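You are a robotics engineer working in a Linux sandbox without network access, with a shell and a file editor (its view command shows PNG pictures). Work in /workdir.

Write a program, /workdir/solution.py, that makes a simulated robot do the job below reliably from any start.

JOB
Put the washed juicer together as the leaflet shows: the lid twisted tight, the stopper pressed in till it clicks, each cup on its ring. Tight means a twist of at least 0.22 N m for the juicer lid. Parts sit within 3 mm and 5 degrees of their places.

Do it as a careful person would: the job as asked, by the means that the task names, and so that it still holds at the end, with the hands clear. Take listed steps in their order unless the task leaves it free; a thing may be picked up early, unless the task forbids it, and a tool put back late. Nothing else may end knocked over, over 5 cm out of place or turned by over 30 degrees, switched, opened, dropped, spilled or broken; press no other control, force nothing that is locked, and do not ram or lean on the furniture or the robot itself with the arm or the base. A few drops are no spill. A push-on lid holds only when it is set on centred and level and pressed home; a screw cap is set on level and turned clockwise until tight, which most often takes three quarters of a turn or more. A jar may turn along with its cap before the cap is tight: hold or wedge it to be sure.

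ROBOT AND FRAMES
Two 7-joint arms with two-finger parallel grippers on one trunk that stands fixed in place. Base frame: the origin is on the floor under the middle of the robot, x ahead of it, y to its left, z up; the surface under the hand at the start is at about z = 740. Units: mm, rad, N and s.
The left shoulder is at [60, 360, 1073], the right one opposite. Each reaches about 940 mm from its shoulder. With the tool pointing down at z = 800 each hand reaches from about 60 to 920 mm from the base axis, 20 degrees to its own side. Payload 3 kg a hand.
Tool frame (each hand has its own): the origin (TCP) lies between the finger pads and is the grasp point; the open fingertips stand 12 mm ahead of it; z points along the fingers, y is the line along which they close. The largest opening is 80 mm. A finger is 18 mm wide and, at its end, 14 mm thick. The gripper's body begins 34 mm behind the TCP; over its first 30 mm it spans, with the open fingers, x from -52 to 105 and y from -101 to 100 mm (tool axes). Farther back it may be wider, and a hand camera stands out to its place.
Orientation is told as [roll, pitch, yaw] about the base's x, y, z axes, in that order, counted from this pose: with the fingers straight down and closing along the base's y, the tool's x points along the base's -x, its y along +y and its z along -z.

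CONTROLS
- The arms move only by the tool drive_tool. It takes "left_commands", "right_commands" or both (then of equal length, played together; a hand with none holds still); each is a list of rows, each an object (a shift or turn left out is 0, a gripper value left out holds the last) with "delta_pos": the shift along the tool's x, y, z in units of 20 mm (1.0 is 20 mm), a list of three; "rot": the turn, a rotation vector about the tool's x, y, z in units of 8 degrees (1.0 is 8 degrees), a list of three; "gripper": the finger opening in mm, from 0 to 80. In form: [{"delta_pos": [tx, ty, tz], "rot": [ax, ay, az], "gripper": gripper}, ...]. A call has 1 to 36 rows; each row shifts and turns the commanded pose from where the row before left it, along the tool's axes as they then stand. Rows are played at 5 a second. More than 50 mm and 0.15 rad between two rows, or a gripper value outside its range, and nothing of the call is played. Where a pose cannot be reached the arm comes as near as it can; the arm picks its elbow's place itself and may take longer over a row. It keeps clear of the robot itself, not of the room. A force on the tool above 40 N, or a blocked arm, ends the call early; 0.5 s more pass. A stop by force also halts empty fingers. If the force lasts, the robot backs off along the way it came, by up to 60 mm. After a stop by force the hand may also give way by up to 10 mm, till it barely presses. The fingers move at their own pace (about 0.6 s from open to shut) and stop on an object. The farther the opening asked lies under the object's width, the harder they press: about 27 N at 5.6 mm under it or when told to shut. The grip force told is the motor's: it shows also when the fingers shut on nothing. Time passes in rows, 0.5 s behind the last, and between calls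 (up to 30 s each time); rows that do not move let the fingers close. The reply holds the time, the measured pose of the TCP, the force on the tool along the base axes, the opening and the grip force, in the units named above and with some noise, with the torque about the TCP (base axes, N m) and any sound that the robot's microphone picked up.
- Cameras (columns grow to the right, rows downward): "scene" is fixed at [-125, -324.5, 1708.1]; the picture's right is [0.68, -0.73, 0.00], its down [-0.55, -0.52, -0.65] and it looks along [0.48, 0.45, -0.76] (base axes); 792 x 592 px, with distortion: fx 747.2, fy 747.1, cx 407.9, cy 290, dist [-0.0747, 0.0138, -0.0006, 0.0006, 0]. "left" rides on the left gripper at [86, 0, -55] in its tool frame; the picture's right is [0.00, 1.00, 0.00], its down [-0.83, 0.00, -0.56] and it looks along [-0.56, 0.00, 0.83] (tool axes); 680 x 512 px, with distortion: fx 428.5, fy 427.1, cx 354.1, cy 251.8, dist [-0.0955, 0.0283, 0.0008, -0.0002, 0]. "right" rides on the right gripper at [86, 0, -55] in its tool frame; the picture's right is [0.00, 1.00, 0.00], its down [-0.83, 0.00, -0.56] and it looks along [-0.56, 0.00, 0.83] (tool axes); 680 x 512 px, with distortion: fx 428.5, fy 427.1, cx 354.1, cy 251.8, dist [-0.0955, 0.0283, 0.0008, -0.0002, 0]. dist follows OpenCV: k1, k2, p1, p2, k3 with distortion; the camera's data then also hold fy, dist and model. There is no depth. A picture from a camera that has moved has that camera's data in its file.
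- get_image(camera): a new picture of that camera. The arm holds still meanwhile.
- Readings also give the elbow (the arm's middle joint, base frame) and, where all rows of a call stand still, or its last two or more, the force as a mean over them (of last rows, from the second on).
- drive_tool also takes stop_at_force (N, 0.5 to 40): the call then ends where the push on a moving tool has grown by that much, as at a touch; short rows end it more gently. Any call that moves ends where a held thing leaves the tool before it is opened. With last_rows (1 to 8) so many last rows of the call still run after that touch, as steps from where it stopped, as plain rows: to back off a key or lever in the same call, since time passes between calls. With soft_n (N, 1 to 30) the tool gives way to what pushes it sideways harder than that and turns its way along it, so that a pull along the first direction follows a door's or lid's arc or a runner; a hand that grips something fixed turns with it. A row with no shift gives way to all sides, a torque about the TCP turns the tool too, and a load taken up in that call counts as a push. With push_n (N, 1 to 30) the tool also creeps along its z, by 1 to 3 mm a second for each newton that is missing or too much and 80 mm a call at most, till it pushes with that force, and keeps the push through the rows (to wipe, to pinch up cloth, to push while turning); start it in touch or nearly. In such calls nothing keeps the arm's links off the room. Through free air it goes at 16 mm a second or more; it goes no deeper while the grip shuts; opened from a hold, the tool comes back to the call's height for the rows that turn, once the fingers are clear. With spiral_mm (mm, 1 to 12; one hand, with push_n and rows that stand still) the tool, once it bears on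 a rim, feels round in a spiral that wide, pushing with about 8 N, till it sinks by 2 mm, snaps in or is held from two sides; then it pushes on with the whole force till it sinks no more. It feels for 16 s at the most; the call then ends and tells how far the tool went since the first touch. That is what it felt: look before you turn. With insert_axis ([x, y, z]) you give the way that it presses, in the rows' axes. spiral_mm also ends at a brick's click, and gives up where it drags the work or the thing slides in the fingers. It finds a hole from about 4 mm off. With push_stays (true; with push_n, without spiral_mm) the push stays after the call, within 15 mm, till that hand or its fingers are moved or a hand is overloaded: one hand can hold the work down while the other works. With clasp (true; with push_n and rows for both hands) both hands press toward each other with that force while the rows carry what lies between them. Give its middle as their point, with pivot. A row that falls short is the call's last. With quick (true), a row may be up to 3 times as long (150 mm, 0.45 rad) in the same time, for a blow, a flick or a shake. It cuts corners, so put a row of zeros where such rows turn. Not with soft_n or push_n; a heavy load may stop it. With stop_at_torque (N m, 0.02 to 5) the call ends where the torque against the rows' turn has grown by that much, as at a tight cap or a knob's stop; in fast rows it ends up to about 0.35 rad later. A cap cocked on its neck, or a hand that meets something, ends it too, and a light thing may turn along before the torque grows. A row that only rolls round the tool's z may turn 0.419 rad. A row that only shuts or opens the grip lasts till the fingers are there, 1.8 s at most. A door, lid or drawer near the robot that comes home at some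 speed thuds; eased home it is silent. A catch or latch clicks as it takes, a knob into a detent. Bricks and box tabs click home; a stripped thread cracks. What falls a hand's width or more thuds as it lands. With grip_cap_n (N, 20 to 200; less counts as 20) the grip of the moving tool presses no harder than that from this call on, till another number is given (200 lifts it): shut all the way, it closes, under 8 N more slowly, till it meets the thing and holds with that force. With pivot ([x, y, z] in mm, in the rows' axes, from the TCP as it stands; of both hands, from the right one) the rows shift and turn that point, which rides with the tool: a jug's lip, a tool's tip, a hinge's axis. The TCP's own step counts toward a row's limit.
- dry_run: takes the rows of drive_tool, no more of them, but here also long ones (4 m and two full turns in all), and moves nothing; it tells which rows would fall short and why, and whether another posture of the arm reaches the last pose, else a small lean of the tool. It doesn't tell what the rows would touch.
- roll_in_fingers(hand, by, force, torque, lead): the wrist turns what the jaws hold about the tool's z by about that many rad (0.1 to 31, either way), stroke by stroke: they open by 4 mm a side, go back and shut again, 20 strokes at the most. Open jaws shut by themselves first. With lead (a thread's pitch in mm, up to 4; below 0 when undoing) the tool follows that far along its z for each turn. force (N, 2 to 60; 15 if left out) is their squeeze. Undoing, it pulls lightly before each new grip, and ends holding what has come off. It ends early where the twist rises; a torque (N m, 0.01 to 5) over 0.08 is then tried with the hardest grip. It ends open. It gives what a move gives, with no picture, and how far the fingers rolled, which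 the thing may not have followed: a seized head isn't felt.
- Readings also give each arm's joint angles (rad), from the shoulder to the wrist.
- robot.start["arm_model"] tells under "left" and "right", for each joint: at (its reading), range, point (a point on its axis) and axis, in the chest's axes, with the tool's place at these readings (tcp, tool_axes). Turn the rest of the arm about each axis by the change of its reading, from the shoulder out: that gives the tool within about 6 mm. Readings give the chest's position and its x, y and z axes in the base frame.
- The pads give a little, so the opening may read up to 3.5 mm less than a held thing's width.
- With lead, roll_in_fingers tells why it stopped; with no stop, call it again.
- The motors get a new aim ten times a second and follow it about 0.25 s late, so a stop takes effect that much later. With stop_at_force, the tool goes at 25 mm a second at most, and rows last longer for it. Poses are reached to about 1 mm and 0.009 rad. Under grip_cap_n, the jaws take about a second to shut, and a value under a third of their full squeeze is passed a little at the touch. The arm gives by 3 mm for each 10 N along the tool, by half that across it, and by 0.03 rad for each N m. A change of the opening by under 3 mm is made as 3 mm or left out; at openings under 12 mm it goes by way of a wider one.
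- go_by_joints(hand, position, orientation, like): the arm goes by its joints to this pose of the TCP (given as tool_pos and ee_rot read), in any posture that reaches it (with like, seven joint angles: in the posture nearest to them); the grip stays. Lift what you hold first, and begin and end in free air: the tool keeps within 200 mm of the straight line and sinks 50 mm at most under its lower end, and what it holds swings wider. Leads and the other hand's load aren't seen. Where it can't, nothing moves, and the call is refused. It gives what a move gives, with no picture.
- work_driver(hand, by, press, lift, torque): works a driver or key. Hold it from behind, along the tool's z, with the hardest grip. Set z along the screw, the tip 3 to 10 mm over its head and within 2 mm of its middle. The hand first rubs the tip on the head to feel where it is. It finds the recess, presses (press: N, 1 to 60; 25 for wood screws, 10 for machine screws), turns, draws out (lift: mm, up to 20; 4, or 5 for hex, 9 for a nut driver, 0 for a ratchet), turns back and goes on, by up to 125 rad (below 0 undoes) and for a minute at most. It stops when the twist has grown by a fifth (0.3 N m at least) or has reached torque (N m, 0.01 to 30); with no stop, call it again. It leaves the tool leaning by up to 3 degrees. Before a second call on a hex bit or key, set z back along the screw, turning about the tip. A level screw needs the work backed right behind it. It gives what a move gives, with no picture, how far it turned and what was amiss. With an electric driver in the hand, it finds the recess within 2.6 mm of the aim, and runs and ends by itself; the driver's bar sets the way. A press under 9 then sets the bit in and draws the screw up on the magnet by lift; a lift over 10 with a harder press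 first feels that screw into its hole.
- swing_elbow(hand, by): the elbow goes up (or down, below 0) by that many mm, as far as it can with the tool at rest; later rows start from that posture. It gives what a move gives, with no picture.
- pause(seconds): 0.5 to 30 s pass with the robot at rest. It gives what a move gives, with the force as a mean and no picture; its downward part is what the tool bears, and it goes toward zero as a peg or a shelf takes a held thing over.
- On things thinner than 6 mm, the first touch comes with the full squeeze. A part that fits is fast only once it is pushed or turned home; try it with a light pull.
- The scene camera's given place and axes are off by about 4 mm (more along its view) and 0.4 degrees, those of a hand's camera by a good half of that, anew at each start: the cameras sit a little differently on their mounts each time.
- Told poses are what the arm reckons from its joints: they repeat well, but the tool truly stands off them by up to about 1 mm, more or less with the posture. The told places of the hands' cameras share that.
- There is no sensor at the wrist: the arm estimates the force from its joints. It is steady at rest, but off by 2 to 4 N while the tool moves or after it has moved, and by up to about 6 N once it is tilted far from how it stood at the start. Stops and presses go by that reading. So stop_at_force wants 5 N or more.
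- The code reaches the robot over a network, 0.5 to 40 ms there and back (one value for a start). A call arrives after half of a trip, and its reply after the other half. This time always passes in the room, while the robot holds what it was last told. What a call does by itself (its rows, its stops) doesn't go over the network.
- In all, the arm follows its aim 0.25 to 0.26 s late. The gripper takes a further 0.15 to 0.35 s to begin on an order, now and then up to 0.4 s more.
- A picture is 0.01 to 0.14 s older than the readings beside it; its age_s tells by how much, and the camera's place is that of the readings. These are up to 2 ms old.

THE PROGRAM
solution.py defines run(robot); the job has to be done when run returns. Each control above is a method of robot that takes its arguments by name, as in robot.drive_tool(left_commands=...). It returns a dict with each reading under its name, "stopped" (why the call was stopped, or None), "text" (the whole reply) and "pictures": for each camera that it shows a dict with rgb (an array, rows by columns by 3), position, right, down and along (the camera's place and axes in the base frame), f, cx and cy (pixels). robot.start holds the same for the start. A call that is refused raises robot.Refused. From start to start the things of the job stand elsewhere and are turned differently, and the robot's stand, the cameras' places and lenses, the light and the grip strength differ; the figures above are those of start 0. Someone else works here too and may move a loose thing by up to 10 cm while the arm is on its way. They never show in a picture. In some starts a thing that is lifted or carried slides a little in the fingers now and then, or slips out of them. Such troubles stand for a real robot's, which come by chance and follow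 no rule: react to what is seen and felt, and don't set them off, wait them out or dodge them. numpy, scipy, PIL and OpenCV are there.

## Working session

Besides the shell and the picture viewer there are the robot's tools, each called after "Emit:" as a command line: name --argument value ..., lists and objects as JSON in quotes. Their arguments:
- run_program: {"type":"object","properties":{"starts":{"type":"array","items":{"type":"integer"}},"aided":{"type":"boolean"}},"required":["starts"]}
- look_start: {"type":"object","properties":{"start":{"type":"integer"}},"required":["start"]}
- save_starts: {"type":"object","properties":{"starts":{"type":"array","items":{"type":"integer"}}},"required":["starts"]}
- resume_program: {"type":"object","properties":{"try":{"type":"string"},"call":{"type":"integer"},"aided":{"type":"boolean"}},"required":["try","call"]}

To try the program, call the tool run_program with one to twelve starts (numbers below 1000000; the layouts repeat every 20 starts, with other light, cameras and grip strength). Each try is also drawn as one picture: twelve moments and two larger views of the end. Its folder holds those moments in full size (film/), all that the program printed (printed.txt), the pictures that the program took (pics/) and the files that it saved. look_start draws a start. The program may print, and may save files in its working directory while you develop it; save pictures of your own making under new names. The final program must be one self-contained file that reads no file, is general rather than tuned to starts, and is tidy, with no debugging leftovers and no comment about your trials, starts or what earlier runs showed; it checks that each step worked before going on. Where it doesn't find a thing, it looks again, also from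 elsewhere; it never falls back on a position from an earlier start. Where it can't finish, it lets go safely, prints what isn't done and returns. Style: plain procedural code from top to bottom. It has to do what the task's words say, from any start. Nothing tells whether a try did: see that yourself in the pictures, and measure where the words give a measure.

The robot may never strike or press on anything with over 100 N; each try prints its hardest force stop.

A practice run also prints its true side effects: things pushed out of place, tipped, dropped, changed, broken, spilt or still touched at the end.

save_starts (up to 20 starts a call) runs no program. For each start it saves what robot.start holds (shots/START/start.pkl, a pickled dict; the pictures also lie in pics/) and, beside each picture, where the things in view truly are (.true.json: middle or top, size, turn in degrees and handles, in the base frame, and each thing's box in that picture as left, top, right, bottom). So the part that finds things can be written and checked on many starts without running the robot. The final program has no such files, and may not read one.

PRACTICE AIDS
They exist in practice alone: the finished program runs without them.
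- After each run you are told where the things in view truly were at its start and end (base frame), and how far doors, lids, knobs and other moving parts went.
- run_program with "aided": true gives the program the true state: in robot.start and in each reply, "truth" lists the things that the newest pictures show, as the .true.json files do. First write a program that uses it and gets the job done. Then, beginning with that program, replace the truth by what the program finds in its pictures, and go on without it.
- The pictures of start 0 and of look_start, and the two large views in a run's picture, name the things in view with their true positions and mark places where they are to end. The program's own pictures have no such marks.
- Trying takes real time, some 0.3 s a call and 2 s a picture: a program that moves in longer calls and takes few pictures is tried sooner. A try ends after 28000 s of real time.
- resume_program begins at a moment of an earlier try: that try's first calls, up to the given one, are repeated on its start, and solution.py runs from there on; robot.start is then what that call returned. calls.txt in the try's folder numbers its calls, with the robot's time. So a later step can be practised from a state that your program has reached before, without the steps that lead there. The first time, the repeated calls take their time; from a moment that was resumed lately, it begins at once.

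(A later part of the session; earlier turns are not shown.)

View /workdir/pics/m.png

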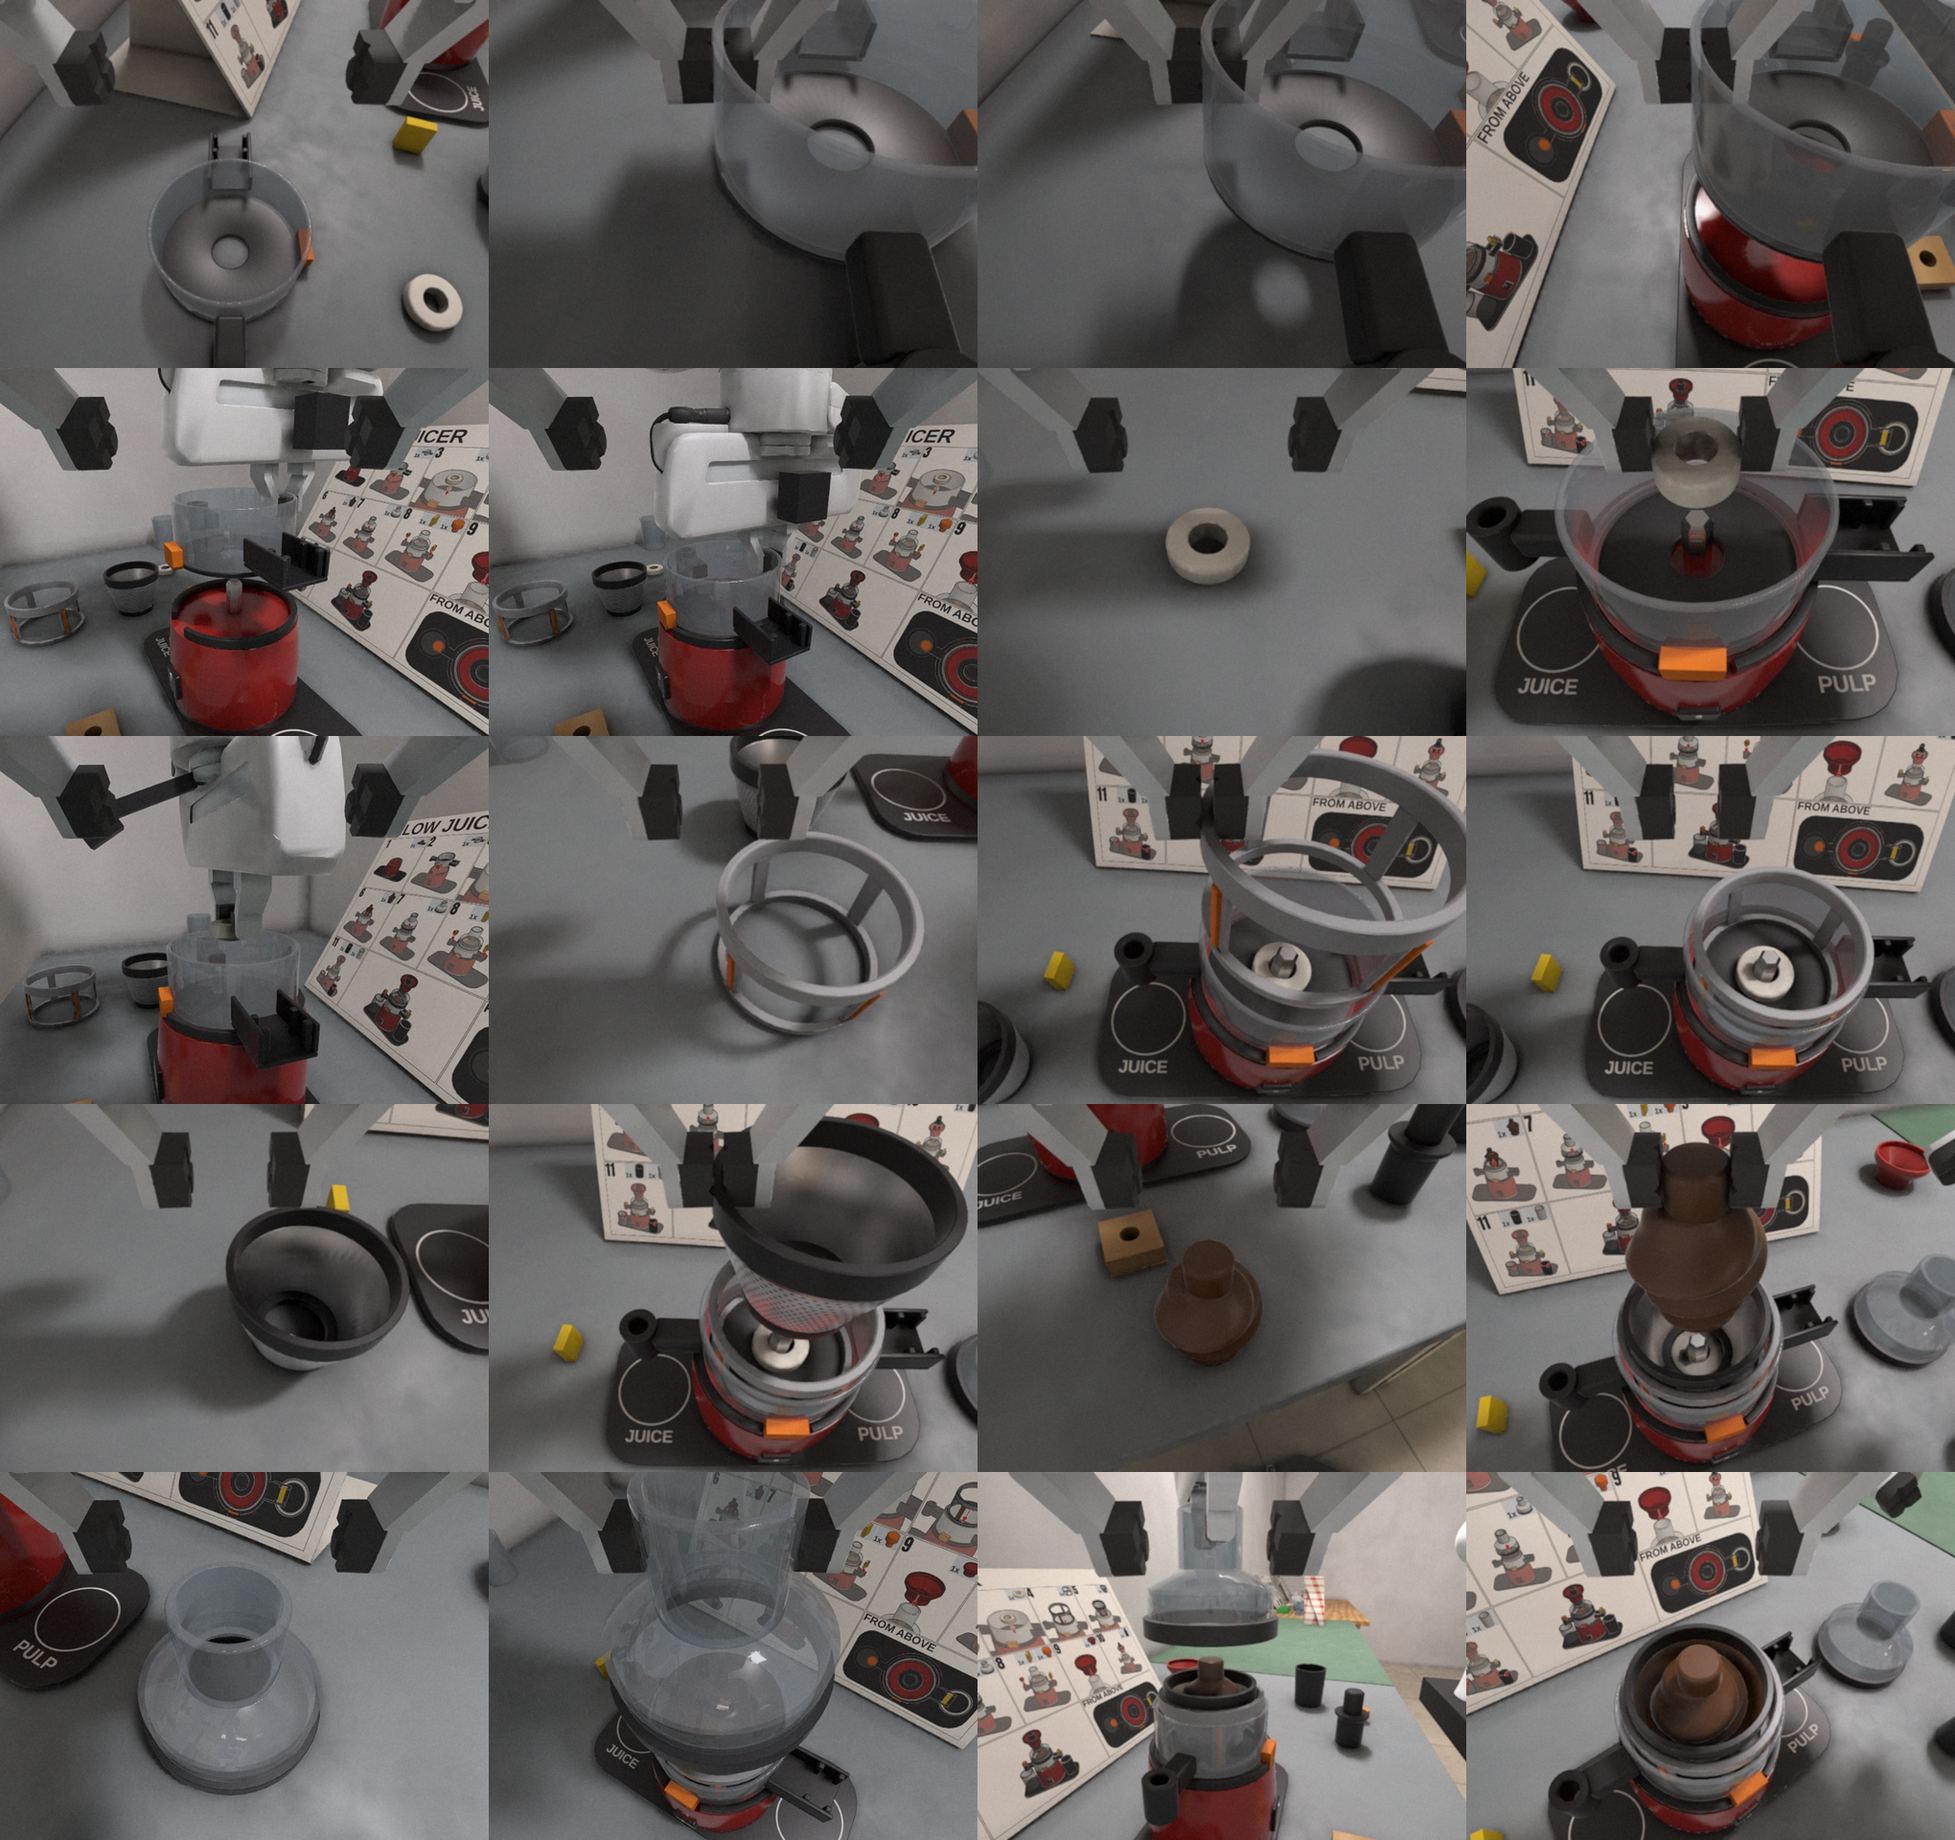

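```bash
cd /workdir; ls; ls dev data runs pics | head -150; wc -l dev/*.py
```

```text
data
dev
dump.py
dump2.py
pics
runs
shots
solution.py
start0
data:
20
21
22
23
24
25
26
27
28
29
30
31
32
33
34
35
36
37
38
39

dev:
bundle.py
e1.py
e10.py
e11.py
e2.py
e3.py
e4.py
e5.py
e6.py
e7.py
e8.py
e9.py
ik.py
lib0.py
lib1.py
m1.py
m2.py
m3.py
m4.py
m5.py
m6.py
meas.py
mk.py
mount0.pkl

pics:
a.png
all.png
leaf.png
leafall.png
m.png
m0.png
m1.png
m2.png
m3.png

runs:
002_start3
003_start0
004_start0
005_start0
006_start0
007_start0
008_start0
009_start20
009_start21
009_start22
009_start23
010_start24
010_start25
010_start26
010_start27
010_start28
010_start29
010_start30
010_start31
011_start32
011_start33
011_start34
011_start35
011_start36
011_start37
011_start38
011_start39
012_start0
013_start0
014_start0
015_start0
   65 dev/bundle.py
   18 dev/e1.py
   33 dev/e10.py
   14 dev/e11.py
   30 dev/e2.py
   32 dev/e3.py
   17 dev/e4.py
   25 dev/e5.py
   52 dev/e6.py
   25 dev/e7.py
   33 dev/e8.py
   43 dev/e9.py
   19 dev/ik.py
   46 dev/lib0.py
   90 dev/lib1.py
    8 dev/m1.py
   19 dev/m2.py
   39 dev/m3.py
   25 dev/m4.py
   16 dev/m5.py
   18 dev/m6.py
   50 dev/meas.py
   13 dev/mk.py
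  730 total
```

```bash
cd /workdir; cat dev/lib1.py; cat dev/ik.py; cat dev/meas.py
```

```text
import numpy as np, cv2, pickle
from scipy.spatial.transform import Rotation as Rot
R0 = np.diag([-1.0, 1.0, -1.0])
S = {'cmd': {}}
D = np.radians
def ori(yaw=0.0, pitch=0.0, roll=0.0):
    return Rot.from_euler('xyz', [roll, pitch, yaw]).as_matrix() @ R0
def begin(robot):
    S['robot'] = robot; S['r'] = robot.start; S['T'] = {}
    if 'left_tool_pos' not in robot.start: S['r'] = robot.pause(seconds=0.5)
    for h in ('left', 'right'): S['cmd'][h] = pose(h)
    note(robot.start)
def note(r):
    if 'left_tool_pos' in r: S['r'] = r
    for t in r.get('truth') or []: S['T'][t['name']] = t
    return r
def pose(h):
    r = S['r']
    return np.array(r[h + '_tool_pos'], float), Rot.from_euler('xyz', r[h + '_ee_rot']).as_matrix() @ R0
def rows_to(p0, Ra, p1, Rb, step=45.0, ang=0.14, grip=None):
    rv = Rot.from_matrix(Ra.T @ Rb).as_rotvec()
    n = int(max(1, np.ceil(np.linalg.norm(p1 - p0) / step), np.ceil(np.linalg.norm(rv) / ang)))
    rows = []
    R = Ra
    for i in range(n):
        row = {'delta_pos': (R.T @ (p1 - p0) / n / 20).tolist(), 'rot': (np.degrees(rv / n) / 8).tolist()}
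        if grip is not None: row['gripper'] = grip
        rows.append(row)
        R = R @ Rot.from_rotvec(rv / n).as_matrix()
    return rows
def extra(r):
    return ' | '.join(l for l in r['text'].split('\n') if not l.startswith(('time', 'left_', 'right_', 'chest', 'left joints', 'right joints', 'truth')))
def show(h, r, tag, p=None, R=None):
    p1, R1 = pose(h)
    e = '' if p is None else 'err %s %s' % (np.round(p1 - p, 1), np.round(1000 * Rot.from_matrix(R1 @ R.T).as_rotvec()).astype(int))
    print(tag, h[0], p1, e, 'F', r[h + '_ft_force'], 'T', r[h + '_wrist_torque'], 'w', r[h + '_grip_width'], r[h + '_finger_force'], 't', r['time'], extra(r))
def move(h, p, R=None, step=45.0, grip=None, ang=0.14, still=0, tag='move', **kw):
    p0, Ra = S['cmd'][h]
    if R is None: R = Ra
    p = np.array(p, float)
    rows = rows_to(p0, Ra, p, R, step, ang, grip=grip) + [{}] * still
    for i in range(0, len(rows), 36):
        r = note(S['robot'].drive_tool(**{h + '_commands': rows[i:i + 36]}, **kw))
        if r['stopped']: break
    S['cmd'][h] = (p, R)
    if r['stopped'] or 'push_n' in kw or 'soft_n' in kw or 'commanded pose' in r['text']: S['cmd'][h] = pose(h)
    show(h, r, tag, p, R)
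    return r
def rel(h, d, **kw):
    return move(h, S['cmd'][h][0] + d, **kw)
def grip(h, w, **kw):
    r = note(S['robot'].drive_tool(**{h + '_commands': [{'gripper': w}]}, **kw)); show(h, r, 'grip'); return r
def snap(cam, name):
    r = note(S['robot'].get_image(camera=cam))
    pic = r['pictures'][cam]
    cv2.imwrite(name + '.png', pic['rgb'][:, :, ::-1])
    pickle.dump({'pic': pic, 'truth': r.get('truth'), 'r': {k: v for k, v in S['r'].items() if k != 'pictures'}}, open(name + '.pkl', 'wb'))
    return pic
def truth(*names):
    for n in names: t = S['T'][n]; print('   TRUE', n, t['centre'], t['yaw'], t['tilt'], t['foot_top_z'])
def at(n): return np.array(S['T'][n]['centre'][:2] + [0.0])
CAM = np.array([86.0, 0, -55]); LOOK = np.array([-0.5618, 0, 0.8273])
Z = np.array([0, 0, 1.0])
def aim(target, dist, yaw, elev):
    R = ori(D(yaw), D(elev) - np.arctan2(0.8273, 0.5618))
    c = np.array(target, float) - dist * (R @ LOOK)
    return c - R @ CAM, R
def fetch(h, watch, name, tag, off, tcp, yaw, w, M, zc, cap=None):
    """pick by truth, carry over M to height zc of TCP, correct by truth"""
    R = ori(D(yaw)); u = R[:, 1]
    p = S['cmd'][h][0]
    move(h, [p[0], p[1], max(p[2], 1000)])
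    P = at(name)
    move(h, P + u * off + Z * 1000, R, grip=w)
    move(h, P + u * off + Z * (740 + tcp + 45)); snap(h, tag + '_a'); truth(name)
    P = at(name)
    move(h, P + u * off + Z * (740 + tcp + 20))
    move(h, P + u * off + Z * (740 + tcp), step=10)
    grip(h, 0)
    rel(h, Z * 40, step=15); snap(h, tag + '_b'); truth(name)
    p = S['cmd'][h][0]
    move(h, [p[0], p[1], zc + 20])
    move(h, M + u * off + Z * (zc + 20))
    move(h, M + u * off + Z * zc); snap(h, tag + '_c'); truth(name)
    rel(h, M - at(name)); snap(watch, tag + '_d'); truth(name)
def spin(h, deg, n, tag='spin', still=0, **kw):
    r = note(S['robot'].drive_tool(**{h + '_commands': [{'rot': [0, 0, deg / n / 8]}] * n + [{}] * still}, **kw))
    S['cmd'][h] = (pose(h)[0], S['cmd'][h][1] @ Rot.from_rotvec([0, 0, D(deg)]).as_matrix() if not r['stopped'] else pose(h)[1])
    show(h, r, tag + ' yaw %.1f' % np.degrees(r[h + '_ee_rot'][2])); return r
def az(d): return np.array([np.cos(D(d)), np.sin(D(d)), 0])
import numpy as np
Z=np.array([0,0,1.0])
def unit(v): return v/np.maximum(np.linalg.norm(v,axis=-1,keepdims=True),1e-9)
def dot(a,b): return (a*b).sum(-1)
def arm(hand,P,R):
    side=1 if hand=='left' else -1
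    S=np.array([60,360*side,1073.0]); z=R[...,2]; F=P-207*z
    f=unit((F-S)*[1,1,0])-0.5*Z
    L1,L2=np.hypot(316,82.5),np.hypot(384,82.5)
    for _ in range(8):
        u=unit(f-dot(f,z)[...,None]*z); W=F-88*u; d=W-S
        L=np.linalg.norm(d,axis=-1); e=unit(d*[1,1,0]); dip=np.arccos(d[...,2]/L)
        up=dip-np.arccos(np.clip((L1*L1+L*L-L2*L2)/(2*L1*L),-1,1))
        fo=dip+np.arccos(np.clip((L2*L2+L*L-L1*L1)/(2*L2*L),-1,1))+np.arctan2(82.5,384)
        f=np.sin(fo)[...,None]*e+np.cos(fo)[...,None]*Z
    j2=up-np.arctan2(82.5,316); y4=np.cross(Z,e); y6=unit(np.cross(f,z))
    j=np.stack([-side*np.arctan2(e[...,1],e[...,0]),j2,0*j2,fo-j2,-side*np.arctan2(dot(np.cross(y4,y6),f),dot(y4,y6)),np.arccos(np.clip(dot(f,z),-1,1)),-side*np.arctan2(dot(np.cross(u,-R[...,0]),z),dot(u,-R[...,0]))],-1)
    E=S+L1*(np.sin(up)[...,None]*e+np.cos(up)[...,None]*Z)
    return j,L,W,E
import numpy as np, cv2, pickle
from scipy.spatial.transform import Rotation as Rot
from scipy.ndimage import map_coordinates
from scipy.optimize import least_squares
R0 = np.diag([-1.0, 1.0, -1.0])
def load(path):
    d=pickle.load(open(path+'.pkl','rb')); p=d['pic']
    c=dict(p); c['C']=np.array(p['position'],float); c['R']=np.array([p['right'],p['down'],p['along']],float)
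    u,_,v=np.linalg.svd(c['R']); c['R']=u@v
    c['truth']={t['name']:t for t in (d['truth'] or [])}; c['r']=d['r']
    c['g']=cv2.GaussianBlur(p['rgb'].astype(np.float32),(0,0),0.8)
    return c
def corr(c,m):
    c=dict(c); c['C']=c['C']+c['R'].T@m[:3]; c['R']=Rot.from_rotvec(m[3:6]/1000).as_matrix()@c['R']; return c
def proj(c,P):
    q=(np.asarray(P,float)-c['C'])@c['R'].T
    x=q[...,0]/q[...,2]; y=q[...,1]/q[...,2]; k1,k2,p1,p2,k3=c['dist']; r2=x*x+y*y
    k=1+k1*r2+k2*r2*r2+k3*r2**3
    return np.stack([c['f']*(x*k+2*p1*x*y+p2*(r2+2*x*x))+c['cx'], c['fy']*(y*k+p1*(r2+2*y*y)+2*p2*x*y)+c['cy']],-1)
def rect(c,O,A,B,a0,a1,b0,b1,s=5,gain=1.0,grid=10):
    a=np.arange(a0*s,a1*s+1)/s; b=np.arange(b1*s,b0*s-1,-1)/s
    P=np.asarray(O,float)+a[None,:,None]*np.asarray(A,float)+b[:,None,None]*np.asarray(B,float)
    uv=proj(c,P).astype(np.float32)
    im=cv2.remap(c['rgb'],uv[...,0],uv[...,1],cv2.INTER_CUBIC)
    im=(255*(im/255.)**(1/gain)).astype(np.uint8)[:,:,::-1].copy()
    ov=im.copy()
    for t in range(int(np.ceil(a0/grid))*grid,a1+1,grid):
        x=int((t-a0)*s); cv2.line(ov,(x,0),(x,im.shape[0]),(0,255,255),1); cv2.putText(im,str(t),(x+2,12),0,0.4,(0,255,255),1)
    for t in range(int(np.ceil(b0/grid))*grid,b1+1,grid):
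        y=int((b1-t)*s); cv2.line(ov,(0,y),(im.shape[1],y),(0,255,255),1); cv2.putText(im,str(t),(2,y-2),0,0.4,(0,255,255),1)
    return cv2.addWeighted(im,0.75,ov,0.25,0)
def side(c,xy,z0,R,H,s=5,gain=1.5):
    d=np.array([xy[0],xy[1],0])-c['C']*[1,1,0]; d/=np.linalg.norm(d)
    return rect(c,[xy[0],xy[1],z0],[d[1],-d[0],0],[0,0,1],-R,R,H[0],H[1],s,gain)
def top(c,xy,z,R,yaw=-90,s=5,gain=1.5,Ry=None):
    a=np.radians(yaw); Ry=Ry or R
    return rect(c,[xy[0],xy[1],z],[np.cos(a),np.sin(a),0],[-np.sin(a),np.cos(a),0],-R,R,-Ry,Ry,s,gain)
def sheet(ims,name,W=1900):
    rows=[];cur=[];w=0
    for i in ims:
        if w+i.shape[1]>W and cur: rows.append(cur);cur=[];w=0
        cur.append(i);w+=i.shape[1]
    rows.append(cur)
    W=max(sum(i.shape[1] for i in r) for r in rows)
    out=np.zeros((sum(max(i.shape[0] for i in r) for r in rows),W,3),np.uint8);y=0
    for r in rows:
        x=0
        for i in r: out[y:y+i.shape[0],x:x+i.shape[1]]=i;x+=i.shape[1]
        y+=max(i.shape[0] for i in r)
    cv2.imwrite('/workdir/pics/'+name+'.png',out)
```

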